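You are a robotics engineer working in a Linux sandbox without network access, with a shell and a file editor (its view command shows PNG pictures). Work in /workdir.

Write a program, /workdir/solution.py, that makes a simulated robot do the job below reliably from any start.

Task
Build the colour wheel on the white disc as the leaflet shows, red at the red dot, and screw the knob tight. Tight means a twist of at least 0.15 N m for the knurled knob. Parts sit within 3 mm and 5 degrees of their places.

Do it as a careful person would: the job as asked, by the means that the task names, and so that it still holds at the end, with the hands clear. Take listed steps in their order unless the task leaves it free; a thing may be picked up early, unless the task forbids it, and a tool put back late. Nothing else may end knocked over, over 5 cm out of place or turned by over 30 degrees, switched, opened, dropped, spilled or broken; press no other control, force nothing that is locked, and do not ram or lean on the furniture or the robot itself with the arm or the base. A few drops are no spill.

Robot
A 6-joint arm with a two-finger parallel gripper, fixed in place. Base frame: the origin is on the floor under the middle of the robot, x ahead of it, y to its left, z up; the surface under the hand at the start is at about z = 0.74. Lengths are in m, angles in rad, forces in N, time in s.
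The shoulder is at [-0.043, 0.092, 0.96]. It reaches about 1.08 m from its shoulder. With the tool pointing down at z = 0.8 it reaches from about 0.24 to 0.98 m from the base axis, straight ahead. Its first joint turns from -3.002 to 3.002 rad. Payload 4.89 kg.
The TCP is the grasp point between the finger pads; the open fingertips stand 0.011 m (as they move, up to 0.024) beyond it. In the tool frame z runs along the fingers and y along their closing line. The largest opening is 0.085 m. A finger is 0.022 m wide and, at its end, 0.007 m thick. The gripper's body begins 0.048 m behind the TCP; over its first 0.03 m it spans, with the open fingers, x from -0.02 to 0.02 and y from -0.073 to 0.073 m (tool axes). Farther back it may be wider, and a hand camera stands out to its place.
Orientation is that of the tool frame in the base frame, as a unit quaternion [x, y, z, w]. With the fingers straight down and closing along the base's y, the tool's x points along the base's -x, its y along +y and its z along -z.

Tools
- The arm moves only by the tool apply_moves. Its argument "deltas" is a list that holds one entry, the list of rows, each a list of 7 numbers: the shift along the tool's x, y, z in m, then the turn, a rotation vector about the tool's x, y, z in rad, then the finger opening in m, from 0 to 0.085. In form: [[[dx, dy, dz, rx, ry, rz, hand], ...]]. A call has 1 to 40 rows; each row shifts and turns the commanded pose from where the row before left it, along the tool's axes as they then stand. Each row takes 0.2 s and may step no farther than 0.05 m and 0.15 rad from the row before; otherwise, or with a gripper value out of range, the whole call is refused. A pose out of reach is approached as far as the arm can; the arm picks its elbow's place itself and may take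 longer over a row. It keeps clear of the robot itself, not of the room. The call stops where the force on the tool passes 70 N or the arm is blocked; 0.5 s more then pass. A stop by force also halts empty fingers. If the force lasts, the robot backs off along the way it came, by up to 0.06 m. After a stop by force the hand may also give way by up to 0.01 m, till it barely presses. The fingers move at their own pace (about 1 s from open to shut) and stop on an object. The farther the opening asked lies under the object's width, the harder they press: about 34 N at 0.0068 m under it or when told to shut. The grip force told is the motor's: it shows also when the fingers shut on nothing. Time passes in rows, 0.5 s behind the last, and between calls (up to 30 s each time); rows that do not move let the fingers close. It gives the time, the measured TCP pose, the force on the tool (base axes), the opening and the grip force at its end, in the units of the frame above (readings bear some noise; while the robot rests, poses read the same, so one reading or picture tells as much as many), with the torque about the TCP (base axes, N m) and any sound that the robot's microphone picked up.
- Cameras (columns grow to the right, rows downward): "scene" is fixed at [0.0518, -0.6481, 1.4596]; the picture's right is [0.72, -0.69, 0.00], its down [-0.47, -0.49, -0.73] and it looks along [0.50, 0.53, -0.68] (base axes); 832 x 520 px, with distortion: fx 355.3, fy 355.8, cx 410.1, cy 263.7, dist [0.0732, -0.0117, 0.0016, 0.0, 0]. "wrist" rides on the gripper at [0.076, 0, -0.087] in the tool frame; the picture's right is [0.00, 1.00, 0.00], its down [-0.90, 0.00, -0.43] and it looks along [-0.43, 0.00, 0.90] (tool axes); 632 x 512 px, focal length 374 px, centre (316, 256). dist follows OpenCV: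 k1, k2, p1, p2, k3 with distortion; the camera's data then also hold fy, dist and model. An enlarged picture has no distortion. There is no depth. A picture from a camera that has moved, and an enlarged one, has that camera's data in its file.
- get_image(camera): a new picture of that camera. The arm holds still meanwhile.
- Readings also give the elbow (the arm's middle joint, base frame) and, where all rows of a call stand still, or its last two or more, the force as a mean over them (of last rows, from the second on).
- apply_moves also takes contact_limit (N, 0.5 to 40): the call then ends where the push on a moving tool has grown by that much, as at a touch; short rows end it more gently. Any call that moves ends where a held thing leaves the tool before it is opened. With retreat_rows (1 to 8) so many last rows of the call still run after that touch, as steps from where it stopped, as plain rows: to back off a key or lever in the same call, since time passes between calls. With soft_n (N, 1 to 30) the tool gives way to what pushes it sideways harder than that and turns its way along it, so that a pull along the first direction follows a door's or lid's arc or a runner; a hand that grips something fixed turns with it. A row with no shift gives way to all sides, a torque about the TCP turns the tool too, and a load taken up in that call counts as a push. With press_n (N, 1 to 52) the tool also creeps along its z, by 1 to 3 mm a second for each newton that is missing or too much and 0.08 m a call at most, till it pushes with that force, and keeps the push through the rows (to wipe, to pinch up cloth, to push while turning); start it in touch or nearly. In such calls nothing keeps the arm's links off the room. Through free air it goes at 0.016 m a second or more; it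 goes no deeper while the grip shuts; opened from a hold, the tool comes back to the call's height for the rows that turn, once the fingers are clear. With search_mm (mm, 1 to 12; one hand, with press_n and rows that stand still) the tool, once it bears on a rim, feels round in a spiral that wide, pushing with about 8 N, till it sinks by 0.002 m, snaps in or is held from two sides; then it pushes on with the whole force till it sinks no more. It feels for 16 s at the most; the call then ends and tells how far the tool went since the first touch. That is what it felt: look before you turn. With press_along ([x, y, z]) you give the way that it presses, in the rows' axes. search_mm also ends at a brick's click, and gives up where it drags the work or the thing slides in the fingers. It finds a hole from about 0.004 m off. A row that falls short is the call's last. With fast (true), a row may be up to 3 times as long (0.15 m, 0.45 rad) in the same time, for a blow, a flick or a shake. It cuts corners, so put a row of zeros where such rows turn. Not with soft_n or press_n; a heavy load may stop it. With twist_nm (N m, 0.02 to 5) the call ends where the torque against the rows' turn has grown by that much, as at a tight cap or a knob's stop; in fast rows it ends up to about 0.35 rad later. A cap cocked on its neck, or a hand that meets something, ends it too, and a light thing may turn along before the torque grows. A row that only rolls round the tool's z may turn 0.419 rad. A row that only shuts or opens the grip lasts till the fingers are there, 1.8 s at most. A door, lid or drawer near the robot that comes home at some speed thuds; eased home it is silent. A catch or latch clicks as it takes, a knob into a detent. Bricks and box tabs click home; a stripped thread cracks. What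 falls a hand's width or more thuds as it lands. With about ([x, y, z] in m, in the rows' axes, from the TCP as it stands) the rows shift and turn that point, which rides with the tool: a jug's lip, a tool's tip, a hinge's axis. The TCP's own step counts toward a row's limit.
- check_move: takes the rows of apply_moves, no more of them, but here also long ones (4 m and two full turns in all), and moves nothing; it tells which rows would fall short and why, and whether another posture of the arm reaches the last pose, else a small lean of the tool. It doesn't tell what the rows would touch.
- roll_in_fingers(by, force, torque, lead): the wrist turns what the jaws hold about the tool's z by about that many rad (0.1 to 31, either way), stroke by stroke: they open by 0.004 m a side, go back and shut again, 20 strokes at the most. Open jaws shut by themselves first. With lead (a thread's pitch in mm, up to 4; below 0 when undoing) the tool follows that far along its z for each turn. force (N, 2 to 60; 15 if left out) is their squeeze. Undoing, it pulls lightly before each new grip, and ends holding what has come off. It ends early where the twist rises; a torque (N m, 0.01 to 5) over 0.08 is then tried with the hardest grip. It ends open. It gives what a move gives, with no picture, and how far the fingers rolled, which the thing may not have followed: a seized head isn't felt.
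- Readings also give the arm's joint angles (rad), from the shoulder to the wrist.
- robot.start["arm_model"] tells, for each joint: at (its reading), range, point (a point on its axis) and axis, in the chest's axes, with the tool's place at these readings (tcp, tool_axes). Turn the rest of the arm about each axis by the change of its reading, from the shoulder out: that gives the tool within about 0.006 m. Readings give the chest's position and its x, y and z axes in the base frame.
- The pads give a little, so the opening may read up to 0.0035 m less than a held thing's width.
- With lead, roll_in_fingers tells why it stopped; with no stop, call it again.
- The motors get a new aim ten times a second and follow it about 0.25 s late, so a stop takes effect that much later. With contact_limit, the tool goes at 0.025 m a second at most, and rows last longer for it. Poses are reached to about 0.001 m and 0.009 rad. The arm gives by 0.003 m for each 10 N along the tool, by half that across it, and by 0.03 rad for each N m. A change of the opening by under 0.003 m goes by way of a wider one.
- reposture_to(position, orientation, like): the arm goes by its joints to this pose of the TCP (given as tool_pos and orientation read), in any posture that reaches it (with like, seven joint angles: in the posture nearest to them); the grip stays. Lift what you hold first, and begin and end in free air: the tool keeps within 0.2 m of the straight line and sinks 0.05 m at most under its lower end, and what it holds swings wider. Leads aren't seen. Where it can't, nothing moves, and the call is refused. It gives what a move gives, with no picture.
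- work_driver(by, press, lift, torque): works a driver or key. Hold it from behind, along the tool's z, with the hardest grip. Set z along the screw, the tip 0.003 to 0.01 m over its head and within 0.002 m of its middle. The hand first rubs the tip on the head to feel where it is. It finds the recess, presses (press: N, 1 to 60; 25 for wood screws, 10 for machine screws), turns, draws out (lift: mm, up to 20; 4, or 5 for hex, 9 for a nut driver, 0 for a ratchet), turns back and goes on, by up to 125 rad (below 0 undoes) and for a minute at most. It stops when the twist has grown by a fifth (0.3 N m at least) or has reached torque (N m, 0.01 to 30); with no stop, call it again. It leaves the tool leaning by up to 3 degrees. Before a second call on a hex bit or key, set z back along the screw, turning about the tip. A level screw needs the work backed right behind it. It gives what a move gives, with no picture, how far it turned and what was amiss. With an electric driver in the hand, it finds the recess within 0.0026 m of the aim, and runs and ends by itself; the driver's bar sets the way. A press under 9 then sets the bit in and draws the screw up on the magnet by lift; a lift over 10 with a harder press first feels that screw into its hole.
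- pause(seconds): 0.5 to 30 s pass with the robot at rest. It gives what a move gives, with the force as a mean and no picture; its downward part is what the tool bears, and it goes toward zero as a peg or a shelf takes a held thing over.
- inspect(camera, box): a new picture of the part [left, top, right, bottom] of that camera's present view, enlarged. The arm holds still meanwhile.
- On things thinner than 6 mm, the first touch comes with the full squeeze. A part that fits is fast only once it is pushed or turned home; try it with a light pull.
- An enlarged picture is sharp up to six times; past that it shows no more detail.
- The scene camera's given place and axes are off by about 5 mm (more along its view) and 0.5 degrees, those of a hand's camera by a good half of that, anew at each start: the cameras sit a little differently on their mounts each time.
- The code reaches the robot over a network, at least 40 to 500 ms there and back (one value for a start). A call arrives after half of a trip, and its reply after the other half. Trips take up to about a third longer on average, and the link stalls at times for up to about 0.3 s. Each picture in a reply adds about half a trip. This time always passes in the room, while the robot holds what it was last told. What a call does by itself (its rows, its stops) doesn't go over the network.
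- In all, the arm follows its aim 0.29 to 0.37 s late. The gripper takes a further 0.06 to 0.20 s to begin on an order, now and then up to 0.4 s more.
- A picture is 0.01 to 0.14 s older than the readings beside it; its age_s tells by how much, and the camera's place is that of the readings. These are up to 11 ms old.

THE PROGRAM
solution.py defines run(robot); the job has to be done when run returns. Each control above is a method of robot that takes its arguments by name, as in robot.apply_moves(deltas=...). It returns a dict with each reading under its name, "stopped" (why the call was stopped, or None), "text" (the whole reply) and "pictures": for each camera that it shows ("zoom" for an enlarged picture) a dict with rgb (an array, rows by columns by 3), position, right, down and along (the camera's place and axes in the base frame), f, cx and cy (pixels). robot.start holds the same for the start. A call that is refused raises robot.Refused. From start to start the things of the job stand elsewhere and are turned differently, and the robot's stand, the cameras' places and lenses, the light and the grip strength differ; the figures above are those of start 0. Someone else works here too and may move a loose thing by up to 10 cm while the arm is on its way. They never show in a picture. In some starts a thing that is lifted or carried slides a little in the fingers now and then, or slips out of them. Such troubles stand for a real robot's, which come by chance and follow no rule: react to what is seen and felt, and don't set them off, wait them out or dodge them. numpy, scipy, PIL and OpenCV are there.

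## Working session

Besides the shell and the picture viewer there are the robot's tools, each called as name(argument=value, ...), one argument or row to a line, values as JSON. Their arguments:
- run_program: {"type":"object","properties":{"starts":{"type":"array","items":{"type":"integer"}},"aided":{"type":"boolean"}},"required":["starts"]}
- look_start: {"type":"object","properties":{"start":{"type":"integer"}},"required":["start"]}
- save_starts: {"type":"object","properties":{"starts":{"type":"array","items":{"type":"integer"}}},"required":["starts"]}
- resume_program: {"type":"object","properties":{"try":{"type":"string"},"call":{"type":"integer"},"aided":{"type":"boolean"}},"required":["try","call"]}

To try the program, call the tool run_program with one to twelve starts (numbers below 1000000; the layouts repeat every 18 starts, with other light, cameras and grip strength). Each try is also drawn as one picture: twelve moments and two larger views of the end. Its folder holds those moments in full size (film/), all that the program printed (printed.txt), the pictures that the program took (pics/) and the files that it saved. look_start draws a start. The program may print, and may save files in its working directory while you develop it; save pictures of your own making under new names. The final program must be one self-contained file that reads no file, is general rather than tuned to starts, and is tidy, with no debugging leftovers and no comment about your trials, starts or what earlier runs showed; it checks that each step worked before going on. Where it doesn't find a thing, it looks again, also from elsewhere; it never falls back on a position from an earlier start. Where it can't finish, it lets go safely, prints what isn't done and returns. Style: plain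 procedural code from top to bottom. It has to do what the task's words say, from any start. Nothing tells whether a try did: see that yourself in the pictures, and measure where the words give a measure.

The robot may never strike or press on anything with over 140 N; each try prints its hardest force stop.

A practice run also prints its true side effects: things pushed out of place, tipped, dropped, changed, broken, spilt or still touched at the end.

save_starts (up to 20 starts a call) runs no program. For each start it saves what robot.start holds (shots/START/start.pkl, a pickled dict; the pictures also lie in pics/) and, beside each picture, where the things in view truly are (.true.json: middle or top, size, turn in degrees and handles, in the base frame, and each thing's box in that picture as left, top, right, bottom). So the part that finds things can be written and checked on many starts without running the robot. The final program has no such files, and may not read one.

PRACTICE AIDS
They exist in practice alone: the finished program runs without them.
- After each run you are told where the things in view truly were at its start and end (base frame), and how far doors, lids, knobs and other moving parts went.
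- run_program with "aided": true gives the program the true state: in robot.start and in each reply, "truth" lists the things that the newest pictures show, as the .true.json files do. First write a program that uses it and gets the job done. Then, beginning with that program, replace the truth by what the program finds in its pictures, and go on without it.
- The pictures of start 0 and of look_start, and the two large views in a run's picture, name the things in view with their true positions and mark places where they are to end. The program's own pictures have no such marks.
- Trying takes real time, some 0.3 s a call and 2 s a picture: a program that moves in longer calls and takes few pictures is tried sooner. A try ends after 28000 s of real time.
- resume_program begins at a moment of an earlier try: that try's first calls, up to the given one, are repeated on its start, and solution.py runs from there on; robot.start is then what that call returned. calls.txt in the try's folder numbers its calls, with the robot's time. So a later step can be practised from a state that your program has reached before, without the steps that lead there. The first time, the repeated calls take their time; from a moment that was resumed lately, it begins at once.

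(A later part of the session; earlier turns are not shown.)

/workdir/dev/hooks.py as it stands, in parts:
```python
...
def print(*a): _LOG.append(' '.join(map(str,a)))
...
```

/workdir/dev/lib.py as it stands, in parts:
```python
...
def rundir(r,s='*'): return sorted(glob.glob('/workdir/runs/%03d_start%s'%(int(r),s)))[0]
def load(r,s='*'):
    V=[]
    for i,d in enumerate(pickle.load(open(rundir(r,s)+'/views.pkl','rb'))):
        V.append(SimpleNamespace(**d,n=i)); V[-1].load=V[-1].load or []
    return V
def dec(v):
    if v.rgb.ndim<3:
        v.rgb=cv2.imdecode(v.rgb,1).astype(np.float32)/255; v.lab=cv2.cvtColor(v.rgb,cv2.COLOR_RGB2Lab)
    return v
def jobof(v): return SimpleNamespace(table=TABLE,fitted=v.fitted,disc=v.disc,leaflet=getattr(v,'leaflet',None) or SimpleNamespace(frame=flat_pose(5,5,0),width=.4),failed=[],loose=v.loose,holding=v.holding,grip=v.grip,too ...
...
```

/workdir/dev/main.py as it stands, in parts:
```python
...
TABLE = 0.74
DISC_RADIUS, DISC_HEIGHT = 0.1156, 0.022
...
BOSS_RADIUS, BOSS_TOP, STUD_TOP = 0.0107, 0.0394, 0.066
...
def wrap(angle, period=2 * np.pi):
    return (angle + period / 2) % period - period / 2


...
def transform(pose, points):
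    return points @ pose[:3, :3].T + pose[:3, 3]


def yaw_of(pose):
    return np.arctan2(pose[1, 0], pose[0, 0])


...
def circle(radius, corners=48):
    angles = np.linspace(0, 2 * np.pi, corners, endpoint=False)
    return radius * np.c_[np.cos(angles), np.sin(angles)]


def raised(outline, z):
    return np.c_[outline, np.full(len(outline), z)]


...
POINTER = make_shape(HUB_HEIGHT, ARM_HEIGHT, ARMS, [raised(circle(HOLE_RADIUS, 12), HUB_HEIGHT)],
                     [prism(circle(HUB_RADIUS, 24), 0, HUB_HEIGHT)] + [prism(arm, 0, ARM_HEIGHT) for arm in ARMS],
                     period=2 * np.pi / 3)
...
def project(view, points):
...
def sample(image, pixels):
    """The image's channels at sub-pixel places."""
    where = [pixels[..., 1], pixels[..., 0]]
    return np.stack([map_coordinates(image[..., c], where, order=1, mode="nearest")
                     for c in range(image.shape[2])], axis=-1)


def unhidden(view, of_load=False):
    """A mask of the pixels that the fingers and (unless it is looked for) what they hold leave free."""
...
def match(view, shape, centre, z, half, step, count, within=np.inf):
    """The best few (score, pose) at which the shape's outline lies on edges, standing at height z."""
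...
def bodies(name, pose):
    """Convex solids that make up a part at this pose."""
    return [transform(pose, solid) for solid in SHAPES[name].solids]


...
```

```bash
cd /workdir && cat > dev/t29.py <<'E'
exec(open('/workdir/dev/lib.py').read())
import re
from scipy.ndimage import uniform_filter1d
def prof(job,views):
    ring=transform(job.disc,np.stack([raised(circle(r,72),DISC_HEIGHT+0.012) for r in (0.018,0.022,0.026,0.03)]))
    E=[];S=[]
    for view in views:
        contrast=cv2.morphologyEx(view.lab[...,0],cv2.MORPH_GRADIENT,np.ones((3,3)))
        px=project(view,ring); seen=sample(unhidden(view)[...,None],px)[...,0]>0
        E.append(sample(contrast[...,None],px)[...,0]*seen); S.append(seen)
    return np.vstack(E),np.vstack(S)
for r,ss in ((43,(45,46,47,48)),(32,(27,28,29,30))):
  for s in ss:
    try: V=load(r,s)
    except IndexError: continue
    for n in map(int,re.findall(r'DROP knob V(\d+)',open(rundir(r,s)+'/log.txt').read())):
        views=[dec(v) for v in V[n+1:n+4]]; job=jobof(views[0]); c=job.disc[:3,3]
        if len(views)<3 or max(np.linalg.norm(project(v,c)-[316,180]) for v in views)>170 or any(v.holding for v in views): continue
        t={t['name']:t for v in views for t in v.truth}; k=t['knurled knob']; d=np.array(k['centre'])-c
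        sc,p=match(views[0],POINTER,c,TABLE+BOSS_TOP,0.06,0.001,1,within=0.003)[0]
        for v in views: v.load=bodies('pointer',p)
        E,S=prof(job,views)
        share=uniform_filter1d((E>8).mean(axis=0),13,mode='wrap'); e=uniform_filter1d(E.mean(axis=0),13,mode='wrap')
        b=lambda x:round(float(np.degrees(wrap(np.radians(5*x.argmax())+yaw_of(job.disc)-np.arctan2(d[1],d[0])))))
        print(s,n,'r=%.0f'%(1000*np.hypot(*d[:2])),'tilt',k['tilt'],'| pointer %.2f err %.0f'%(sc,np.degrees(wrap(yaw_of(p)-np.radians(t['three-armed pointer']['yaw']-90),2*np.pi/3))),'| mean max %.1f med %.1f err %d'%(e.max(),np.median(e),b(e)),'| share %.2f err %d'%(share.max(),b(share)),'floor %.1f'%np.median(E[S]))
E
python3 dev/t29.py
```

```text
45 115 r=73 tilt 0 | pointer 0.38 err -2 | mean max 5.8 med 3.3 err -24 | share 0.29 err -29 floor 3.2
45 123 r=26 tilt 134 | pointer 0.35 err -2 | mean max 10.4 med 2.7 err 7 | share 0.50 err 2 floor 3.5
46 98 r=20 tilt 90 | pointer 0.37 err 2 | mean max 21.0 med 5.2 err -3 | share 0.74 err -3 floor 4.9
47 108 r=51 tilt 0 | pointer 0.51 err 0 | mean max 7.0 med 3.0 err 9 | share 0.31 err 4 floor 3.4
47 116 r=30 tilt 131 | pointer 0.36 err 2 | mean max 10.9 med 3.6 err -5 | share 0.47 err -5 floor 4.2
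48 98 r=43 tilt 0 | pointer 0.48 err 1 | mean max 13.1 med 3.6 err 0 | share 0.44 err 0 floor 4.3
48 106 r=67 tilt 0 | pointer 0.53 err 1 | mean max 7.7 med 3.5 err -13 | share 0.42 err -13 floor 4.4
27 99 r=83 tilt 0 | pointer 0.40 err -2 | mean max 6.7 med 3.3 err -26 | share 0.37 err -26 floor 3.6
27 106 r=69 tilt 0 | pointer 0.45 err -2 | mean max 5.0 med 3.3 err 107 | share 0.21 err 107 floor 3.5
28 88 r=49 tilt 0 | pointer 0.53 err 0 | mean max 6.1 med 2.9 err -3 | share 0.27 err -3 floor 3.5
28 95 r=83 tilt 0 | pointer 0.55 err 0 | mean max 6.1 med 3.1 err -14 | share 0.29 err -14 floor 3.2
28 102 r=50 tilt 0 | pointer 0.57 err 0 | mean max 4.9 med 3.1 err -14 | share 0.24 err -19 floor 3.3
29 97 r=105 tilt 90 | pointer 0.54 err 0 | mean max 7.5 med 3.1 err 12 | share 0.38 err 12 floor 4.0
```

```bash
cd /workdir; ls; ls dev | head -100; wc -l dev/p*.py dev/main.py solution.py; cat dev/b.sh; cat dev/rep.py
```

```text
dev
pics
runs
shots
solution.py
start0
a.png
an.py
b.sh
base.py
cal1.py
drop.py
ed.py
end.py
ev.sh
fe.py
final_ends.txt
g.py
hooks.py
hues.pkl
knobs.pkl
knock.py
lib.py
m0.png
m1.png
m2.png
m_1020.png
m_1023.png
m_1025.png
m_1029.png
m_1031.png
m_41.png
m_64444.png
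m_all.py
m_three.png
main.py
main_019.py
mm.py
mont.py
p1_geometry.py
p2_vision.py
p3_job.py
rect.py
rep.py
rows.pkl
seated.pkl
sl.sh
t1.py
t10.py
t11.py
t12.py
t13.py
t14.py
t15.py
t16.py
t17.py
t18.py
t19.py
t2.py
t20.py
t21.py
t22.py
t23.py
t24.py
t25.py
t26.py
t27.py
t28.py
t29.py
t3.py
t4.py
t5.py
t6.py
t7.py
t8.py
t9.py
t_mask.py
t_match.py
tight.py
tumble.py
tumble_knob.py
under.pkl
v26
v36
v39
x1.npy
   183 dev/p1_geometry.py
   302 dev/p2_vision.py
   773 dev/p3_job.py
  1258 dev/main.py
  1396 solution.py
  3912 total
cd /workdir; cat dev/p1_geometry.py dev/p2_vision.py dev/p3_job.py > dev/main.py; cat dev/main.py dev/hooks.py > solution.py; python3 -c "import ast;ast.parse(open('solution.py').read())"; python3 -m pyflakes dev/main.py 2>/dev/null
true
exec(open('/workdir/dev/ed.py').read())
S={p:open(p).read() for p in (P1,P2,P3)}
def rep(a,b):
    hits=[p for p in S if a in S[p]]; assert len(hits)==1,(hits,a); S[hits[0]]=sub(S[hits[0]],a,b)
def rep_between(a,b,new):
    hits=[p for p in S if a in S[p]]; assert len(hits)==1,(hits,a); S[hits[0]]=between(S[hits[0]],a,b,new)
def save():
    for p in S: open(p,'w').write(S[p])
```

```bash
cd /workdir; cat dev/p1_geometry.py
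```

```text
"""Build the colour wheel: eight blocks on the disc's pegs, then the pointer, then the knob.

Parts are found by matching their outlines in the pictures and are named by their colour.
Lengths are in m and angles in rad. Poses are 4 x 4 matrices in the base frame; a part's own
origin is the middle of its underside.
"""
from itertools import product
from types import SimpleNamespace

import cv2
import numpy as np
from scipy.ndimage import map_coordinates, maximum_filter1d
from scipy.optimize import least_squares
from scipy.spatial.transform import Rotation

# ---------------------------------------------------------------- the job

# The leaflet's order, clockwise from the red dot as seen from above, with each hue in white light (degrees).
HUES = {"red": 0, "orange": 22, "yellow": 56, "green": 116,
        "teal": 180, "blue": 228, "purple": 264, "pink": 330}
PARTS = [*HUES, "pointer", "knob"]

TABLE = 0.74
DISC_RADIUS, DISC_HEIGHT = 0.1156, 0.022
DOT_OUT, DOT_RADIUS = 0.104, 0.0079
PEG_OUT, PEG_HEIGHT = 0.066, 0.0095
BOSS_RADIUS, BOSS_TOP, STUD_TOP = 0.0107, 0.0394, 0.066
BLOCK_WIDTH, BLOCK_HEIGHT, BEVEL = 0.052, 0.016, 0.0004
BLOCK_OUTLINE = np.array([(-0.0374, 0.026), (-0.0158, -0.026), (0.0158, -0.026), (0.0374, 0.026)])
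HUB_RADIUS, HUB_HEIGHT, ARM_HEIGHT = 0.011, 0.014, 0.0025
ARM_OUTLINE = np.array([(0.009, -0.0049), (0.04, -0.0039), (0.0518, 0), (0.04, 0.0039), (0.009, 0.0049)])
KNOB_RADIUS, KNURL_RADIUS, KNOB_HEIGHT, HOLE_RADIUS = 0.0132, 0.0137, 0.016, 0.0033
COLLAR_RADIUS, COLLAR_HEIGHT = 0.0077, 0.005
KNOB_LEAD = 1.0  # mm a turn
SNUG_TWIST, FINAL_TWIST = 0.2, 0.28  # N m, both over the 0.15 asked for

UP = np.array([0.0, 0.0, 1.0])


# ---------------------------------------------------------------- geometry

def wrap(angle, period=2 * np.pi):
    return (angle + period / 2) % period - period / 2


def heading(angle):
    return np.array([np.cos(angle), np.sin(angle), 0.0])


def rotation(vector):
    return Rotation.from_rotvec(vector).as_matrix()


def angle_between(first, second):
    return np.arccos(np.clip(first @ second, -1.0, 1.0))


def swing(start, end):
    """The rotation vector that takes one direction to another."""
    return np.cross(start, end) / np.sinc(angle_between(start, end) / np.pi)


def make_pose(position, turn):
    pose = np.eye(4)
    pose[:3, :3], pose[:3, 3] = turn, position
    return pose


def flat_pose(x, y, z, yaw=0.0):
    return make_pose((x, y, z), rotation(yaw * UP))


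def shifted(pose, shift):
    return make_pose(pose[:3, 3] + shift, pose[:3, :3])


def transform(pose, points):
    return points @ pose[:3, :3].T + pose[:3, 3]


def yaw_of(pose):
    return np.arctan2(pose[1, 0], pose[0, 0])


def tilt_of(pose):
    """How far a pose's z is from upright, whether it points up or down."""
    return np.arccos(min(1.0, abs(pose[2, 2])))


def on_edge(pose):
    return tilt_of(pose) > np.radians(65)


def gap(first, second):
    """The level distance between two poses."""
    return np.linalg.norm(first[:2, 3] - second[:2, 3])


def circle(radius, corners=48):
    angles = np.linspace(0, 2 * np.pi, corners, endpoint=False)
    return radius * np.c_[np.cos(angles), np.sin(angles)]


def raised(outline, z):
    return np.c_[outline, np.full(len(outline), z)]


def prism(outline, low, high):
    return np.vstack([raised(outline, low), raised(outline, high)])


def rectangle(x0, x1, y0, y1):
    return np.array([(x0, y0), (x1, y0), (x1, y1), (x0, y1)])


def points_along(loop, spacing):
    """Evenly spread points on a closed polygon, and its direction at each."""
    points, directions = [], []
    for start, end in zip(loop, np.roll(loop, -1, axis=0)):
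        length = np.linalg.norm(end - start)
        count = max(1, round(length / spacing))
        points += [start + (end - start) * (i + 0.5) / count for i in range(count)]
        directions += [(end - start) / length] * count
    return np.array(points), np.array(directions)


# ---------------------------------------------------------------- the parts' shapes

def make_shape(height, level, outline, loops, solids=(), period=2 * np.pi):
    """A shape for matching, which repeats after a turn by period (0 for a round one).

    The first search uses the polygons of the outline, all at one level. The close fit uses the
    loops, which are edges in plain view, and the silhouette of the convex solids.
    """
    return SimpleNamespace(height=height, level=level, outline=[raised(polygon, level) for polygon in outline],
                           loops=list(loops), solids=list(solids), period=period)


def seat_in_disc(name):
    """Where a part belongs, in the frame of the disc, whose x points at the red dot."""
    if name == "pointer":
        return flat_pose(0, 0, BOSS_TOP)
    if name == "knob":
        return flat_pose(0, 0, BOSS_TOP + HUB_HEIGHT)
    angle = -PARTS.index(name) * np.pi / 4
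    return flat_pose(*PEG_OUT * heading(angle)[:2], DISC_HEIGHT, angle - np.pi / 2)


ARMS = [ARM_OUTLINE @ rotation(k * 2 * np.pi / 3 * UP)[:2, :2] for k in range(3)]
BLOCK = make_shape(BLOCK_HEIGHT, BLOCK_HEIGHT, [BLOCK_OUTLINE], [raised(BLOCK_OUTLINE, BLOCK_HEIGHT - BEVEL)],
                   [prism(BLOCK_OUTLINE, BEVEL, BLOCK_HEIGHT - BEVEL)])
POINTER = make_shape(HUB_HEIGHT, ARM_HEIGHT, ARMS, [raised(circle(HOLE_RADIUS, 12), HUB_HEIGHT)],
                     [prism(circle(HUB_RADIUS, 24), 0, HUB_HEIGHT)] + [prism(arm, 0, ARM_HEIGHT) for arm in ARMS],
                     period=2 * np.pi / 3)
KNOB_TOP = [circle(KNOB_RADIUS, 32), circle(HOLE_RADIUS, 16)]
KNURL = np.vstack([raised(circle(KNURL_RADIUS, 24), COLLAR_HEIGHT), raised(circle(KNOB_RADIUS, 24), KNOB_HEIGHT)])
KNOB = make_shape(KNOB_HEIGHT, KNOB_HEIGHT, KNOB_TOP, [raised(loop, KNOB_HEIGHT) for loop in KNOB_TOP],
                  [KNURL, prism(circle(COLLAR_RADIUS, 24), 0, COLLAR_HEIGHT)], period=0)
DISC = make_shape(DISC_HEIGHT, DISC_HEIGHT, [circle(DISC_RADIUS, 180)],
                  [raised(circle(DISC_RADIUS, 180), DISC_HEIGHT),
                   raised(circle(DOT_RADIUS, 24) + [DOT_OUT, 0], DISC_HEIGHT)], period=0)
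PEG = np.vstack([prism(rectangle(-0.0119, 0.0119, -0.0069, 0.0069), 0, PEG_HEIGHT - 0.003),
                 raised(rectangle(-0.0089, 0.0089, -0.0039, 0.0039), PEG_HEIGHT)])
BOSS = prism(circle(BOSS_RADIUS, 24), DISC_HEIGHT, BOSS_TOP)
SHAPES = {**dict.fromkeys(HUES, BLOCK), "pointer": POINTER, "knob": KNOB}

# A part that stands on edge shows about this rectangle: half its length, half its width, its level.
EDGEWISE = {**dict.fromkeys(HUES, (0.03, 0.008, 0.03)), "knob": (0.0125, 0.0055, 0.018)}


def turned_over(shape, pose):
    return pose @ make_pose(shape.height * UP, rotation((0, np.pi, 0)))


def stances(shape):
    """The poses in which a shape can stand on edge over the origin, with its faces along x."""
    corners = shape.outline[0] * [1, 1, 0]
    poses = []
    for start, end in list(zip(corners, np.roll(corners, -1, axis=0)))[:None if shape.period else 1]:
        along = (end - start) / np.linalg.norm(end - start)
        inward = np.cross(UP, along)
        poses.append(make_pose((0, shape.height / 2, -start @ inward), [along, -UP, inward]))
    return poses
```

```bash
cd /workdir; cat dev/p2_vision.py
```

```text
# ---------------------------------------------------------------- the arm and the hand

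SHOULDER = np.array([0.06, 0.0, 0.96])
ARM_LENGTH, ARM_SIDE, WRIST_LINK, TOOL_LENGTH = 0.817, 0.134, 0.100, 0.242
ROLL_LIMIT, MOST_LEAN = np.radians(171), np.radians(45)
OPEN = 0.085
DOWN = np.diag([-1.0, 1.0, -1.0])


def tip_length(opening):
    """How far the fingertips stand beyond the TCP."""
    return np.interp(opening, [0.02, 0.028, 0.04, 0.052, 0.064, 0.075, 0.085],
                     [0.0242, 0.0237, 0.0224, 0.0203, 0.0178, 0.0145, 0.0106])


def finger_boxes(opening):
    """The fingers and their links as boxes (x0, x1, y0, y1, z0, z1) in the tool frame."""
    y, tip = opening / 2, tip_length(opening)
    right = [(-0.011, 0.011, y, y + 0.007, tip - 0.038, tip),
             (-0.008, 0.008, y, y + 0.014, tip - 0.042, tip - 0.007),
             (-0.008, 0.008, y, y + 0.032, tip - 0.06, tip - 0.041),
             (-0.018, 0.018, y - 0.008, y + 0.03, -0.075, tip - 0.045),
             (-0.008, 0.008, y, 0.062 + y / 4, -0.09, tip - 0.066)]
    return right + [(x0, x1, -y1, -y0, z0, z1) for x0, x1, y0, y1, z0, z1 in right]


BODY_BOXES = [(-0.02, 0.02, -0.04, 0.04, -0.095, -0.048), (-0.038, 0.038, -0.038, 0.038, -0.24, -0.095),
              (0.06, 0.096, -0.016, 0.016, -0.116, -0.081), (-0.053, -0.03, -0.02, 0.02, -0.12, -0.081),
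              (-0.06, 0.06, -0.06, 0.06, -0.31, -0.19)]


def box_corners(box):
    return prism(rectangle(*box[:4]), *box[4:])


def arm_bearing(tool):
    """The angle of the arm's first joint at this pose of the tool."""
    wrist = tool[:3, 3] - TOOL_LENGTH * tool[:3, 2] - SHOULDER
    return np.arctan2(wrist[1], wrist[0]) - np.arcsin(min(1.0, ARM_SIDE / np.hypot(*wrist[:2])))


def spare_reach(tool):
    """How much the arm could still stretch at this pose of the tool."""
    side = heading(arm_bearing(tool) + np.pi / 2)
    link = np.cross(tool[:3, 2], side)
    inner = (tool[:3, 3] - TOOL_LENGTH * tool[:3, 2] - SHOULDER - ARM_SIDE * side
             - WRIST_LINK * link / np.linalg.norm(link))
    return ARM_LENGTH - np.linalg.norm(inner)


def outward(position):
    return heading(np.arctan2(position[1] - SHOULDER[1], position[0] - SHOULDER[0]))


def lean_of(tool):
    """The rotation vector that takes a tool pointing straight down to this tool's direction."""
    return swing(-UP, tool[:3, 2])


def roll_of(tool):
    """About the last joint's angle: 0 with the camera on the robot's side of the hand."""
    upright = rotation(-lean_of(tool)) @ tool[:3, :3] @ DOWN
    return wrap(arm_bearing(tool) - np.arctan2(upright[1, 0], upright[0, 0]))


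def tool_pose(position, roll, lean=(0.0, 0.0, 0.0)):
    tool = make_pose(position, rotation(lean) @ DOWN)
    tool[:3, :3] = rotation(lean) @ rotation((arm_bearing(tool) - roll) * UP) @ DOWN
    return tool


def within_reach(tool, pivot=None):
    """The pose, leant outward about the pivot by just as much as the arm needs to reach it."""
    pivot = tool[:3, 3] if pivot is None else pivot
    turn = rotation(np.radians(0.5) * np.cross(-UP, outward(pivot)))
    while spare_reach(tool) < 0.003 and tilt_of(tool) < np.radians(50):
        tool = make_pose(pivot - turn @ pivot, turn) @ tool
    return tool


# ---------------------------------------------------------------- pictures

def make_view(picture, mount=None, tool=None, opening=None):
    """A picture with its camera. mount corrects the hand camera: a shift and a turn."""
    axes = Rotation.from_matrix(np.array([picture["right"], picture["down"], picture["along"]]).T)
    rgb = np.asarray(picture["rgb"], np.float32) / 255
    return SimpleNamespace(rgb=rgb, lab=cv2.cvtColor(rgb, cv2.COLOR_RGB2Lab), tool=tool, opening=opening,
                           camera=make_pose(picture["position"], axes.as_matrix()),
                           mount=np.zeros(6) if mount is None else mount,
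                           focal=np.array([picture["f"], picture.get("fy", picture["f"])]),
                           centre=np.array([picture["cx"], picture["cy"]]) - 0.5,
                           lens=picture.get("dist", np.zeros(5)), white=np.ones(3), load=[])


def project(view, points):
    camera = view.camera @ make_pose(view.mount[:3], rotation(view.mount[3:]))
    local = (points - camera[:3, 3]) @ camera[:3, :3]
    x, y = np.moveaxis(local[..., :2] / np.maximum(local[..., 2:], 1e-3), -1, 0)
    k1, k2, p1, p2, k3 = view.lens[:5]
    rr = np.minimum(x * x + y * y, 4.0)
    scale = 1 + rr * (k1 + rr * (k2 + rr * k3))
    bent = np.stack([x * scale + 2 * p1 * x * y + p2 * (rr + 2 * x * x),
                     y * scale + 2 * p2 * x * y + p1 * (rr + 2 * y * y)], axis=-1)
    return np.clip(bent * view.focal + view.centre, -1e4, 1e4)


def pixels_for(view, pose, length):
    return length * view.focal[0] / np.linalg.norm(pose[:3, 3] - view.camera[:3, 3])


def sample(image, pixels):
    """The image's channels at sub-pixel places."""
    where = [pixels[..., 1], pixels[..., 0]]
    return np.stack([map_coordinates(image[..., c], where, order=1, mode="nearest")
                     for c in range(image.shape[2])], axis=-1)


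def unhidden(view, of_load=False):
    """A mask of the pixels that the fingers and (unless it is looked for) what they hold leave free."""
    solids = [] if of_load else list(view.load)
    if view.tool is not None:
        depth = tip_length(view.opening) - 0.014 if of_load else np.inf
        solids += [transform(view.tool, box_corners((*box[:5], min(box[5], depth))))
                   for box in finger_boxes(view.opening) + BODY_BOXES[:1]]
    mask = np.zeros(view.rgb.shape[:2], np.uint8)
    mask[1:-1, 1:-1] = 1
    for solid in solids:
        cv2.fillConvexPoly(mask, cv2.convexHull(project(view, solid).round().astype(np.int32)), 0)
    return cv2.erode(mask, np.ones((5, 5), np.uint8))


def from_above(view, centre, z, half, step):
    """The picture laid out on a level square: its grid of points, Lab colours and seen pixels."""
    line = np.arange(-half, half, step)
    x, y = np.meshgrid(centre[0] + line, centre[1] + line)
    grid = np.stack([x, y, np.full_like(x, z)], axis=-1)
    pixels = project(view, grid).astype(np.float32)
    lab = cv2.remap(view.lab, pixels, None, cv2.INTER_LINEAR, borderMode=cv2.BORDER_REPLICATE)
    return grid, lab, cv2.remap(unhidden(view), pixels, None, cv2.INTER_NEAREST)


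def match(view, shape, centre, z, half, step, count, within=np.inf):
    """The best few (score, pose) at which the shape's outline lies on edges, standing at height z."""
    grid, lab, seen = from_above(view, centre, z + shape.level, half, step)
    lab = cv2.GaussianBlur(lab, (0, 0), 0.8)
    slope = cv2.Sobel(lab, -1, 1, 0, scale=1 / 8) + 1j * cv2.Sobel(lab, -1, 0, 1, scale=1 / 8)
    edges = (slope * slope).sum(axis=-1)  # doubled angles, so that an edge's sign does not count
    strength = np.abs(edges)
    edges *= seen / (np.sqrt(strength * cv2.dilate(strength, np.ones((5, 5)))) + 2.0)

    length = sum(np.linalg.norm(loop - np.roll(loop, 1, axis=0), axis=1).sum() for loop in shape.outline)
    points, directions = map(np.vstack, zip(*[points_along(loop, length / 45) for loop in shape.outline]))
    points, directions = points[:, :2] @ [1, 1j] / step, directions[:, :2] @ [1, 1j]
    pad, size = int(np.abs(points).max()) + 2, len(grid)
    real, imag = (np.pad(part, pad).astype(np.float32) for part in (edges.real, edges.imag))
    best, best_yaw = np.full((size, size), -1.0, np.float32), np.zeros((size, size))
    for yaw in np.arange(0, shape.period or 0.01, np.radians(5)):
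        score = np.zeros_like(best)
        for point, normal in zip(points * np.exp(1j * yaw), -(directions * np.exp(1j * yaw)) ** 2):
            row, column = pad + round(point.imag), pad + round(point.real)
            window = np.s_[row:row + size, column:column + size]
            cv2.scaleAdd(real[window], normal.real / len(points), score, score)
            cv2.scaleAdd(imag[window], normal.imag / len(points), score, score)
        best_yaw[score > best] = yaw
        best = np.maximum(best, score)

    best[np.linalg.norm(grid[..., :2] - centre[:2], axis=-1) > within] = -1
    found = []
    for _ in range(count):
        row, column = map(int, np.unravel_index(best.argmax(), best.shape))
        found.append((float(best[row, column]), flat_pose(*grid[row, column, :2], z, best_yaw[row, column])))
        cv2.circle(best, (column, row), int(0.7 * pad), -1, -1)
    return found


def visible_edges(view, shape, pose, mask):
    """Points on the shape's edges that nothing hides, and the edges' directions there."""
    eye = transform(np.linalg.inv(pose), view.camera[:3, 3])
    edges = [(loop, loop[0, 2] + 0.001) for loop in shape.loops if loop[0, 2] < eye[2]]
    heights = np.zeros(mask.shape, np.float32)
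    for solid in sorted(shape.solids, key=lambda solid: solid[:, 2].max()):
        pixels = project(view, transform(pose, solid)).astype(np.float32)
        order = cv2.convexHull(pixels, returnPoints=False)[:, 0]
        edges.append((solid[order], solid[:, 2].max() - 0.001))
        cv2.fillConvexPoly(heights, pixels[order].round().astype(np.int32), float(solid[:, 2].max()))
    heights = np.where(mask, cv2.erode(heights, np.ones((5, 5), np.uint8)), np.inf)
    points, directions = [np.zeros((0, 3))], [np.zeros((0, 3))]
    for loop, height in edges:
        on_loop, direction = points_along(loop, 0.0025)
        pixels = np.clip(project(view, transform(pose, on_loop)).round(), 0, np.flip(mask.shape) - 1).astype(int)
        seen = heights[pixels[:, 1], pixels[:, 0]] < height
        points.append(on_loop[seen])
        directions.append(direction[seen])
    return np.vstack(points), np.vstack(directions)


def find_edges(view, shape, pose, mask, reach):
    """For points on the shape's visible edges, the strongest edge in the picture within reach.

    Gives the points (in the shape's frame), their normals and edges (in pixels), and whether an
    edge was there at all.
    """
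    points, directions = visible_edges(view, shape, pose, mask)
    pixels = project(view, transform(pose, points))
    along = project(view, transform(pose, points + 1e-4 * directions)) - pixels
    along /= np.linalg.norm(along, axis=1, keepdims=True) + 1e-9
    normals = along[:, ::-1] * [1, -1]

    span = max(2.0, pixels_for(view, pose, reach))
    offsets = np.arange(-span - 1.5, span + 1.6, 0.5)
    line = pixels[:, None] + offsets[:, None] * normals[:, None]
    profile = sum(sample(view.lab, line + side * along[:, None]) for side in (-1, 0, 1)) / 3
    change = np.linalg.norm(profile[:, 4:] - profile[:, :-4], axis=-1)
    offsets, inner = offsets[3:-3], change[:, 1:-1]
    peaks = inner * ((inner >= change[:, :-2]) & (inner >= change[:, 2:]))
    at = (np.sqrt(peaks) * np.exp(-0.5 * (offsets / span) ** 2)).argmax(axis=1)
    rows = np.arange(len(at))
    before, peak, after = (change[rows, at + k] for k in range(3))
    offset = offsets[at] + 0.25 * np.clip((after - before) / np.maximum(2 * peak - before - after, 1e-6), -1, 1)
    return points, normals, pixels + offset[:, None] * normals, peaks[rows, at] > 3.0


FLAT, ANY = (0, 1, 5), (0, 1, 2, 3, 4, 5)


def fit(views, shape, pose, free=FLAT, reach=0.004, of_load=False, calibrate=False):
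    """Draw the shape onto the pictures' edges. Gives its pose and the share of edge points that agree.

    free names the shifts (0 to 2) and turns (3 to 5) that may change, in the shape's axes. With
    calibrate, the mount that the views share is fitted too.
    """
    masks = [unhidden(view, of_load) for view in views]
    free, mount = list(free), views[0].mount
    spread = np.array([0.003] * 3 + [0.05] * 3)[free]
    if calibrate:
        spread = np.r_[spread, [0.003] * 3, [0.005] * 3]

    def pose_at(values):
        change = np.zeros(6)
        change[free] = (values * spread)[:len(free)]
        if calibrate:
            mount[:] = (values * spread)[len(free):]
        return pose @ make_pose(change[:3], rotation(change[3:]))

    def misses(values, edges):
        now = pose_at(values)
        return np.concatenate([((project(view, transform(now, points)) - targets) * normals).sum(axis=1)
                               for view, (points, normals, targets, _) in zip(views, edges)])

    values = np.zeros(len(spread))
    for stage in (1.0, 0.7, 0.45, 0.3, 0.15):
        edges = [find_edges(view, shape, pose_at(values), mask, reach * stage)
                 for view, mask in zip(views, masks)]
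        present = np.concatenate([found[3] for found in edges])
        if present.sum() < 15:
            return pose, 0.0
        scale = 0.4 + 1.5 * stage ** 2
        values = least_squares(lambda v: np.r_[misses(v, edges)[present], 0.3 * v], values,
                               loss="cauchy", f_scale=scale, max_nfev=15).x
    allowed = max(0.8, pixels_for(views[-1], pose, 0.0005))
    return pose_at(values), float((present & (np.abs(misses(values, edges)) < allowed)).mean())


def hsv(colours):
    return cv2.cvtColor(np.median(colours, axis=0).astype(np.float32)[None, None], cv2.COLOR_RGB2HSV)[0, 0]


def colours_at(view, points):
    """The colours of those points that the view shows."""
    pixels = project(view, points)
    return sample(view.rgb, pixels)[sample(unhidden(view)[..., None], pixels)[:, 0] > 0]


def darker(colours):
    """The darker third of the colours, which is not washed out."""
    return colours[np.argsort(colours.sum(axis=1))[:len(colours) // 3]]


def name_of(view, shape, pose):
    """Which part has this shape and the colour seen at this pose, if any."""
    rings = [BLOCK_OUTLINE * size for size in (0.4, 0.7, 0.88)] if shape is BLOCK else [circle(0.008, 16)]
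    top = np.vstack([points_along(raised(ring, shape.height), 0.004)[0] for ring in rings])
    colours = colours_at(view, transform(pose, top))
    if len(colours) < 0.4 * len(top):
        return None
    if shape is not BLOCK:
        return ("knob" if shape is KNOB else "pointer") if hsv(colours)[1] < 0.55 else None
    if min(hsv(darker(colours))[1], hsv(colours)[1]) < 0.25:
        return None
    hue = hsv(darker(colours) / view.white)[0]
    return min(HUES, key=lambda name: abs(wrap(hue - HUES[name], 360)))


def shows_underside(view, shape, pose):
    """Whether the face that is turned up bears the dark wall of a block's socket or the knob's collar."""
    x, y = np.meshgrid(*[np.arange(-0.018, 0.018, 0.0005)] * 2)
    face = transform(pose, np.stack([x, y, np.full_like(x, shape.height)], axis=-1))
    light = sample(view.rgb, project(view, face)).sum(axis=-1) + 0.01
    darkness = 1 - light / cv2.morphologyEx(light, cv2.MORPH_CLOSE, np.ones((11, 11)))
    return np.percentile(darkness[(np.hypot(x, y) > 0.0055) & (np.hypot(x, y) < 0.011)], 95) > 0.23
```

```bash
cd /workdir; sed -n 1,400p dev/p3_job.py
```

```text
# ---------------------------------------------------------------- moving and looking

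def note(job, reply):
    """Take over the readings of a reply. Gives the reason for a stop, if there was one."""
    job.tool = job.aim = make_pose(reply["tool_pos"], Rotation.from_quat(reply["orientation"]).as_matrix())
    job.width, job.reply = reply["width"], reply
    return reply["stopped"]


def turn_between(start, end):
    return Rotation.from_matrix(start[:3, :3].T @ end[:3, :3]).as_rotvec()


def waypoints(start, end, step):
    """Poses on the straight way between two poses of the tool, with the wrist inside its range."""
    rolls, leans = np.array([roll_of(start), roll_of(end)]), np.array([lean_of(start), lean_of(end)])
    way = end[:3, 3] - start[:3, 3]
    spin = abs(wrap(arm_bearing(end) - arm_bearing(start)) - (rolls[1] - rolls[0]))
    count = int(max(np.linalg.norm(way) / step, (spin + np.linalg.norm(leans[1] - leans[0])) / 0.12)) + 1
    between = [tool_pose(start[:3, 3] + share * way, [1 - share, share] @ rolls, [1 - share, share] @ leans)
               for share in np.arange(1, count) / count]
    return [within_reach(pose) for pose in between] + [end]


def move(job, *targets, step=0.04, still=0, **options):
    """Go through the poses in rows of at most this length. Gives the reason for a stop.

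    job.aim follows the commanded pose. After long rows the arm rests a few mm off it, so the
    measured pose corrects it only after short ones.
    """
    rows, aim = [], job.aim
    for target in targets:
        for pose in waypoints(aim, target, step):
            turn, way = turn_between(aim, pose), pose[:3, 3] - aim[:3, 3]
            count = int(max(np.linalg.norm(turn) / 0.148, np.linalg.norm(way) / 0.049)) + 1
            for k in range(count):
                axes = aim[:3, :3] @ rotation(turn * k / count)
                rows.append([*(way @ axes / count).tolist(), *(turn / count).tolist(), job.opening])
            aim = pose
    rows += [[0.0] * 6 + [job.opening]] * still
    for first in range(0, len(rows), 40):
        stopped = note(job, job.robot.apply_moves(deltas=[rows[first:first + 40]], **options))
        if stopped:
            return stopped
    miss = job.tool[:3, 3] - aim[:3, 3]
    share = 1.0 if np.linalg.norm(miss) > 0.012 else 0.5 if step < 0.001 else 0.0
    job.aim = make_pose(aim[:3, 3] + share * miss, aim[:3, :3] @ rotation(share * turn_between(aim, job.tool)))
    return None


def set_fingers(job, opening):
    job.opening = float(np.clip(opening, 0.0, OPEN))
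    move(job, still=2)


def align(job, target):
    """Creep onto a pose from just above it, again while the tool rests off it."""
    for attempt in range(4):
        if move(job, shifted(target, 0.002 * UP), target, step=0.0008):
            return
        if attempt and np.linalg.norm(job.tool[:3, 3] - target[:3, 3]) < 0.001:
            return


def rise(job, z):
    """Lift the tool straight up to at least this height."""
    if job.aim[2, 3] < z - 0.002:
        move(job, within_reach(shifted(job.aim, (z - job.aim[2, 3]) * UP)), step=0.015)


def travel(job, target):
    """Take the hand to a pose: up clear of everything on the table, across and down."""
    z = job.table + 0.105
    if gap(job.tool, target) > 0.03 or abs(roll_of(job.tool) - roll_of(target)) > 0.3:
        rise(job, z)
        if target[2, 3] < z:
            move(job, within_reach(shifted(target, (z - target[2, 3]) * UP)))
    move(job, target, step=0.04 if target[2, 3] >= z else 0.015, still=1)


def bodies(name, pose):
    """Convex solids that make up a part at this pose."""
    return [transform(pose, solid) for solid in SHAPES[name].solids]


def look(job):
    picture = job.robot.get_image(camera="wrist")["pictures"]["wrist"]
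    view = make_view(picture, job.mount, job.tool, job.width)
    view.white = job.white
    if job.holding:
        view.load = bodies(job.holding, job.tool @ job.grip)
    return view


def look_at(job, point, height, roll=0.0):
    """A picture from this height over the table, with the point in its free upper middle."""
    position = np.array([point[0], point[1], job.table + height - 0.087])
    position += tool_pose(position, roll)[:3, 0] * (0.33 * (height - 0.02) - 0.076)
    radius = np.hypot(*(position - SHOULDER)[:2])
    position += outward(position) * (np.clip(radius, 0.33, 0.87) - radius)
    if not job.holding:
        job.opening = OPEN
    travel(job, within_reach(tool_pose(position, roll)))
    return look(job)


# ---------------------------------------------------------------- finding the disc

def fit_disc(job, views, pose, free=FLAT, reach=0.004, calibrate=False):
    """Fit the disc with its dot, its boss, the pegs that are still bare and the parts that it bears."""
    loops, solids = list(DISC.loops), [BOSS] * ("pointer" not in job.fitted)
    solids += [transform(seat_in_disc(name), PEG) for name in HUES if name not in job.fitted]
    for name, place in job.fitted.items():
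        loops += [transform(place, loop) for loop in SHAPES[name].loops]
        solids += bodies(name, place)
    shape = make_shape(DISC_HEIGHT, DISC_HEIGHT, [], loops, solids)
    return fit(views, shape, pose, free, reach, calibrate=calibrate)


def disc_in(job, view, centre):
    """The disc's pose if the view shows it near this place, else None."""
    score, pose = match(view, DISC, centre, job.table, 0.28, 0.002, 1)[0]
    ring = raised(circle(DOT_OUT + 0.003, 360), DISC_HEIGHT)
    pixels = project(view, transform(pose, ring))
    colours = sample(view.rgb, pixels)
    redness = (colours[:, 0] - colours[:, 1] - np.abs(colours[:, 1] - colours[:, 2])
               ) * sample(unhidden(view)[..., None], pixels)[:, 0]
    redness = sum(np.roll(redness, shift) for shift in range(-3, 4)) / 7
    if score < 0.3 or redness.max() < 0.15:
        return None
    pose = pose @ flat_pose(0, 0, 0, np.radians(redness.argmax()))
    return pose if fit_disc(job, [view], pose, ANY, 0.007)[1] > 0.5 else None


def disc_guesses(job):
    """Places at which to look for the disc: its last one, what the fixed camera shows, then all round."""
    if job.disc is not None:
        yield job.disc[:3, 3]
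    scene = make_view(job.robot.get_image(camera="scene")["pictures"]["scene"])
    for score, pose in match(scene, DISC, (0.3, 0.0), job.table, 1.0, 0.004, 3):
        if score > 0.4 and 0.35 < np.hypot(*(pose[:3, 3] - SHOULDER)[:2]) < 1.0:
            yield pose[:3, 3]
    for bearing in np.radians([30, 5, -20, -45, 55, 80]):
        yield SHOULDER + 0.7 * heading(bearing)


def find_disc(job):
    for place in disc_guesses(job):
        for roll in (0.0, 1.2):
            view = look_at(job, place, 0.34, roll)
            pose = disc_in(job, view, place)
            if pose is not None:
                job.disc = pose
                return view
    raise RuntimeError("the disc was not found")


def view_disc(job, roll=0.0):
    """A close picture of the whole disc, whose pose is brought up to date from it."""
    for _ in range(3):
        view = look_at(job, job.disc[:3, 3], 0.25, roll)
        pose, agreement = fit_disc(job, [view], job.disc)
        if agreement > 0.55:
            job.disc = pose
            return view
        find_disc(job)
    raise RuntimeError("the disc could not be measured")


def touch_down(job, point, z, roll):
    """The height at which the shut fingers meet what is expected at this point and height."""
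    job.opening = 0.0
    goal = tool_pose((point[0], point[1], z + tip_length(0.0)), roll)
    travel(job, shifted(goal, (job.table + STUD_TOP + 0.02 - z) * UP))
    touched = move(job, shifted(goal, -0.015 * UP), step=0.002, contact_limit=2.0)
    height = job.tool[2, 3] - tip_length(0.0) + 0.0003
    rise(job, z + 0.06)
    return height if touched else None


def calibrate(job):
    """Feel how high the disc is; then, from all round, find how the hand camera sits and how it shows white."""
    for _ in range(3):
        views = [find_disc(job)]
        ahead = outward(job.disc[:3, 3])
        top = touch_down(job, job.disc[:3, 3] - 0.095 * ahead, job.table + DISC_HEIGHT, np.pi / 2)
        if top is None:
            continue
        job.table = job.disc[2, 3] = top - DISC_HEIGHT
        for side, height, roll in ((0.06, 0.21, 1.7), (0.08, 0.23, 0.0), (-0.08, 0.23, 0.0), (-0.06, 0.21, -1.7)):
            views.append(look_at(job, job.disc[:3, 3] + side * np.cross(UP, ahead), height, roll))
        pose, agreement = fit_disc(job, views, job.disc, reach=0.012, calibrate=True)
        if agreement > 0.85:
            bare = transform(pose, raised(np.vstack([circle(0.04), circle(0.088)]), DISC_HEIGHT))
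            job.white = np.median(darker(np.vstack([colours_at(view, bare) for view in views])), axis=0)
            job.disc = pose
            return
        job.mount[:] = 0
    raise RuntimeError("the hand camera could not be calibrated on the disc")


# ---------------------------------------------------------------- finding the loose parts

def parts_in(job, views, centre, half):
    """The parts not yet fitted that the views show lying flat on the table, as {name: pose}."""
    wanted, found = [name for name in PARTS if name not in job.fitted], []
    for shape, step, count, least in ((BLOCK, 0.0017, 12, 0.5), (POINTER, 0.0015, 3, 0.35), (KNOB, 0.001, 8, 0.45)):
        for view in views * any(SHAPES[name] is shape for name in wanted):
            for score, pose in match(view, shape, centre, job.table, half, step, count):
                if score > least and gap(pose, job.disc) > DISC_RADIUS and in_work_area(job, pose):
                    pose, agreement = fit([view], shape, pose, FLAT if shape.period else (0, 1), 0.003)
                    name = name_of(view, shape, pose)
                    if agreement > 0.6 and name in wanted:
                        found.append((score + agreement, name, pose))
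    return {name: pose for _, name, pose in sorted(found, key=lambda candidate: candidate[0])}


def find_leaflet(job, views):
    """Where the leaflet stands, found from its white foot: a frame at the foot's middle, and its width."""
    grids, labs, seen = map(np.array, zip(*[from_above(view, job.disc[:3, 3], job.table, 0.45, 0.003)
                                            for view in views]))
    grid, radius = grids[0], np.linalg.norm(grids[0] - job.disc[:3, 3], axis=-1)
    white, table = (np.median(labs[(seen > 0) & where], axis=0)
                    for where in (radius < 0.1, (radius > 0.14) & (radius < 0.35)))
    to_white, to_table = (np.linalg.norm((labs - colour) * [0.5, 1, 1], axis=-1) for colour in (white, table))
    votes = (np.where(to_white < to_table, 1, -1) * seen).sum(axis=0) * (radius > DISC_RADIUS + 0.02)
    _, labels, stats, _ = cv2.connectedComponentsWithStats((votes > 0).astype(np.uint8))
    large = (votes > 0) & (stats[labels, cv2.CC_STAT_AREA] > 400)
    if not large.any():
        raise RuntimeError("the leaflet was not found")
    paper = grid[labels == labels[large][radius[large].argmin()]] - job.disc[:3, 3]
    back = max(np.radians(np.arange(360)), key=lambda angle: np.percentile(paper @ heading(angle), 0.5))
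    depth, side = paper @ heading(back), paper @ heading(back + np.pi / 2)
    side = side[depth < depth.min() + 0.03]
    foot = job.disc[:3, 3] + depth.min() * heading(back) + (side.min() + side.max()) / 2 * heading(back + np.pi / 2)
    return SimpleNamespace(frame=flat_pose(*foot, back), width=np.ptp(side))


def in_work_area(job, pose):
    """Whether a pose is near the disc, and not just a drawing on the leaflet."""
    depth, side, _ = transform(np.linalg.inv(job.leaflet.frame), pose[:3, 3])
    return gap(pose, job.disc) < 0.5 and (depth < 0 or abs(side) > job.leaflet.width / 2 + depth)


def depth_in_area(job, point):
    """How far a point lies inside the stretch of table that the disc and the parts first took up."""
    return cv2.pointPolygonTest(job.area, (float(point[0]), float(point[1])), True)


def stations(job):
    """Places round the disc from which to look over the table."""
    ahead = outward(job.disc[:3, 3])
    return [job.disc[:3, 3] + forward * ahead + side * np.cross(UP, ahead)
            for forward, side in ((-0.06, 0), (-0.06, 0.25), (-0.25, 0.15), (-0.25, -0.15), (0, -0.25), (0.1, -0.3))]


def survey(job):
    """Note where the leaflet stands and where the parts lie."""
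    views = [look_at(job, place, 0.42) for place in stations(job)]
    job.leaflet = find_leaflet(job, views)
    job.loose = parts_in(job, views, job.disc[:3, 3], 0.5)
    job.area = cv2.convexHull(np.float32([pose[:2, 3] for pose in [job.disc, *job.loose.values()]]))


def sloping_matches(view, shape, point):
    """The best (score, pose) of the shape near this point on each of a number of sloping planes."""
    found = []
    for tilt, count in ((0, 1), (17, 6), (34, 10), (51, 12)):
        for angle in np.arange(count) * 2 * np.pi / count:
            plane = make_pose(point, rotation(np.radians(tilt) * heading(angle)))
            back = np.linalg.inv(plane)
            turned = SimpleNamespace(**{**vars(view), "camera": back @ view.camera, "tool": back @ view.tool})
            score, pose = match(turned, shape, (0, 0), -shape.level, 0.065, 0.0015, 1, within=0.02)[0]
            found.append((score, plane @ pose))
    return found


def edgewise_matches(job, view, name, centre):
    """Poses of a part standing on edge on the table or the disc, where the view shows such an outline."""
    if name not in EDGEWISE:
        return []
    length, width, level = EDGEWISE[name]
    outline = make_shape(level, level, [rectangle(-length, length, -width, width)], [], period=np.pi)
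    known = [solid for other, pose in job.loose.items() for solid in bodies(other, pose)]
    known.append(transform(job.disc, prism(circle(DISC_RADIUS), 0, DISC_HEIGHT)))
    found = match(SimpleNamespace(**{**vars(view), "load": known}), outline, centre, job.table, 0.16, 0.001, 8)
    if np.linalg.norm((centre - job.disc[:3, 3])[:2]) < 0.15:
        known = [solid for other, place in job.fitted.items() for solid in bodies(other, job.disc @ place)]
        found += match(SimpleNamespace(**{**vars(view), "load": known}), outline, job.disc[:3, 3],
                       job.table + DISC_HEIGHT, 0.15, 0.001, 4, within=DISC_RADIUS)
    poses = [pose @ stance for score, pose in found if score > 0.25 for stance in stances(SHAPES[name])]
    return poses + [turned_over(SHAPES[name], pose) for pose in poses]


def fallen_part(job, views, name, centre, facing):
    """The pose of a part that lies tilted, on other things or on edge near this place, or None.

    A block on edge looks much the same both ways round, and is taken to face about as it last did.
    """
    shape, points, rough, guesses = SHAPES[name], obstacles(job, name), [], []

    def plausible(pose):
        middle = transform(pose, shape.height / 2 * UP)
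        buried = (points[np.linalg.norm(points[:, :2] - middle[:2], axis=1) < 0.008, 2] > middle[2] + 0.004).any()
        if buried or (shape is BLOCK and on_edge(pose) and facing @ pose[:3, 2] < -0.5):
            return False
        return (in_work_area(job, pose) and depth_in_area(job, middle) > -0.125
                and sum(name_of(view, shape, pose) == name for view in views) >= 2)

    for view in views:
        guesses += filter(plausible, edgewise_matches(job, view, name, centre))
        for height in (0.005, 0.02, 0.035):
            found = match(view, shape, centre, job.table + height, 0.16, 0.0015, 12)
            rough += [(score, pose, view) for score, pose in found if plausible(pose)]
    for _, pose, view in sorted(rough, key=lambda found: -found[0])[:5]:
        sloping = sloping_matches(view, shape, transform(pose, shape.level * UP))
        guesses += [pose for _, pose in sorted(sloping, key=lambda found: -found[0])[:4]]
    fits = [fit(views, shape, fit(views, shape, pose, ANY, 0.008)[0], ANY) for pose in guesses]
    for pose, _ in sorted((found for found in fits if plausible(found[0])), key=lambda found: -found[1])[:4]:
        fits += [fit(views, shape, pose @ flat_pose(*nudge), ANY) for nudge in 0.003 * np.r_[np.eye(3), -np.eye(3)]]
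    for pose, agreement in sorted(fits, key=lambda found: -found[1]):
        lowest = np.vstack(bodies(name, pose))[:, 2].min() - job.table
        if agreement > 0.58 and -0.003 < lowest < 0.06 and plausible(pose):
            return pose
    return None


def locate(job, name):
    """Look for a loose part anew: round its last place, then over the whole table."""
    last = job.loose.pop(name, None)
    places = [(last[:3, 3], 0.28)] if last is not None else []
    for place, height in places + [(place, 0.38) for place in stations(job)]:
        views = []
        for roll in (0.0, 1.6, -1.6):
            views.append(look_at(job, place, height, roll))
            job.loose.update(parts_in(job, views[-1:], place, height))
            if name in job.loose:
                return
        pose = fallen_part(job, views, name, place, UP if last is None else last[:3, 2])
        if pose is not None:
            job.loose[name] = pose
            return
    raise RuntimeError(f"the {name} part was not found")


# ---------------------------------------------------------------- choosing a grip

def obstacles(job, skip):
    """Points on the tops of everything on the table but the named part."""
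    tops = [raised(circle(radius, 90), DISC_HEIGHT) for radius in np.arange(0.026, 0.117, 0.01)]
    tops += [raised(circle(BOSS_RADIUS, 12), BOSS_TOP), raised(circle(0.003, 4), STUD_TOP)]
    tops += [transform(seat_in_disc(name), PEG) for name in HUES]
    points = [transform(job.disc, np.vstack(tops))]
    poses = {**job.loose, **{name: job.disc @ seat_in_disc(name) for name in job.fitted}}
    for name, pose in poses.items():
        if name != skip:
            for solid in bodies(name, pose):
                top = solid[len(solid) // 2:]
                points += [points_along(top, 0.004)[0], points_along((top + top.mean(axis=0)) / 2, 0.006)[0], top]
    depth, side = np.meshgrid(np.arange(0, 0.135, 0.006), np.linspace(-0.5, 0.5, 40) * job.leaflet.width)
    points.append(transform(job.leaflet.frame, np.c_[depth.ravel(), side.ravel(), 2 * depth.ravel()]))
    return np.vstack(points)


def clearance(tool, opening, points):
    """The least distance between the hand and the points, negative where it would hit them."""
    local = transform(np.linalg.inv(tool), points)[:, None]
    local = local[np.linalg.norm(local[:, 0], axis=1) < 0.34]
    boxes = np.array(finger_boxes(opening) + BODY_BOXES)
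    outside = np.maximum(boxes[:, ::2] - local, local - boxes[:, 1::2])
    distance = np.linalg.norm(np.maximum(outside, 0), axis=-1) + np.minimum(outside.max(axis=-1), 0)
    return distance.min(initial=0.1)


def footing(job, name):
    """The frame in which the holds for a loose part are given: its own, unless it has tumbled."""
    pose = job.loose[name]
    if on_edge(pose):
        middle = transform(pose, SHAPES[name].height / 2 * UP)
        foot = max(job.table, np.vstack(bodies(name, pose))[:, 2].min())
        return flat_pose(*middle[:2], foot, np.arctan2(pose[0, 2], -pose[1, 2]))
    return pose if pose[2, 2] > 0 else turned_over(SHAPES[name], pose)


def holds(name, pose):
    """Ways to take hold of a part: (cost, middle, yaw, width, opening, fingertips' height, exact).

    An exact hold leaves the part square in the hand; the others serve only to move it.
    """
    if on_edge(pose) and name == "knob":
        return ([(0, (0, 0), yaw, 0.0275, 0.045, 0.008, False) for yaw in (-np.pi / 2, np.pi / 2)]
                + [(2, (0, 0), yaw, KNOB_HEIGHT, 0.028, 0.008, False) for yaw in (0, np.pi)])
    if on_edge(pose):
        return [(0, (0, 0), yaw, BLOCK_HEIGHT, opening, 0.025, False) for yaw in (0, np.pi) for opening in (0.03, 0.04)]
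    if name == "knob":
        return [(0, (0, 0), yaw, 0.0275, 0.040, 0.003, True) for yaw in np.arange(12) * np.pi / 6]
    if name == "pointer":
        return [(k % 2 * 0.3, (0, 0), k * np.pi / 3, 0.022, 0.034, 0.0058, True) for k in range(6)]
```

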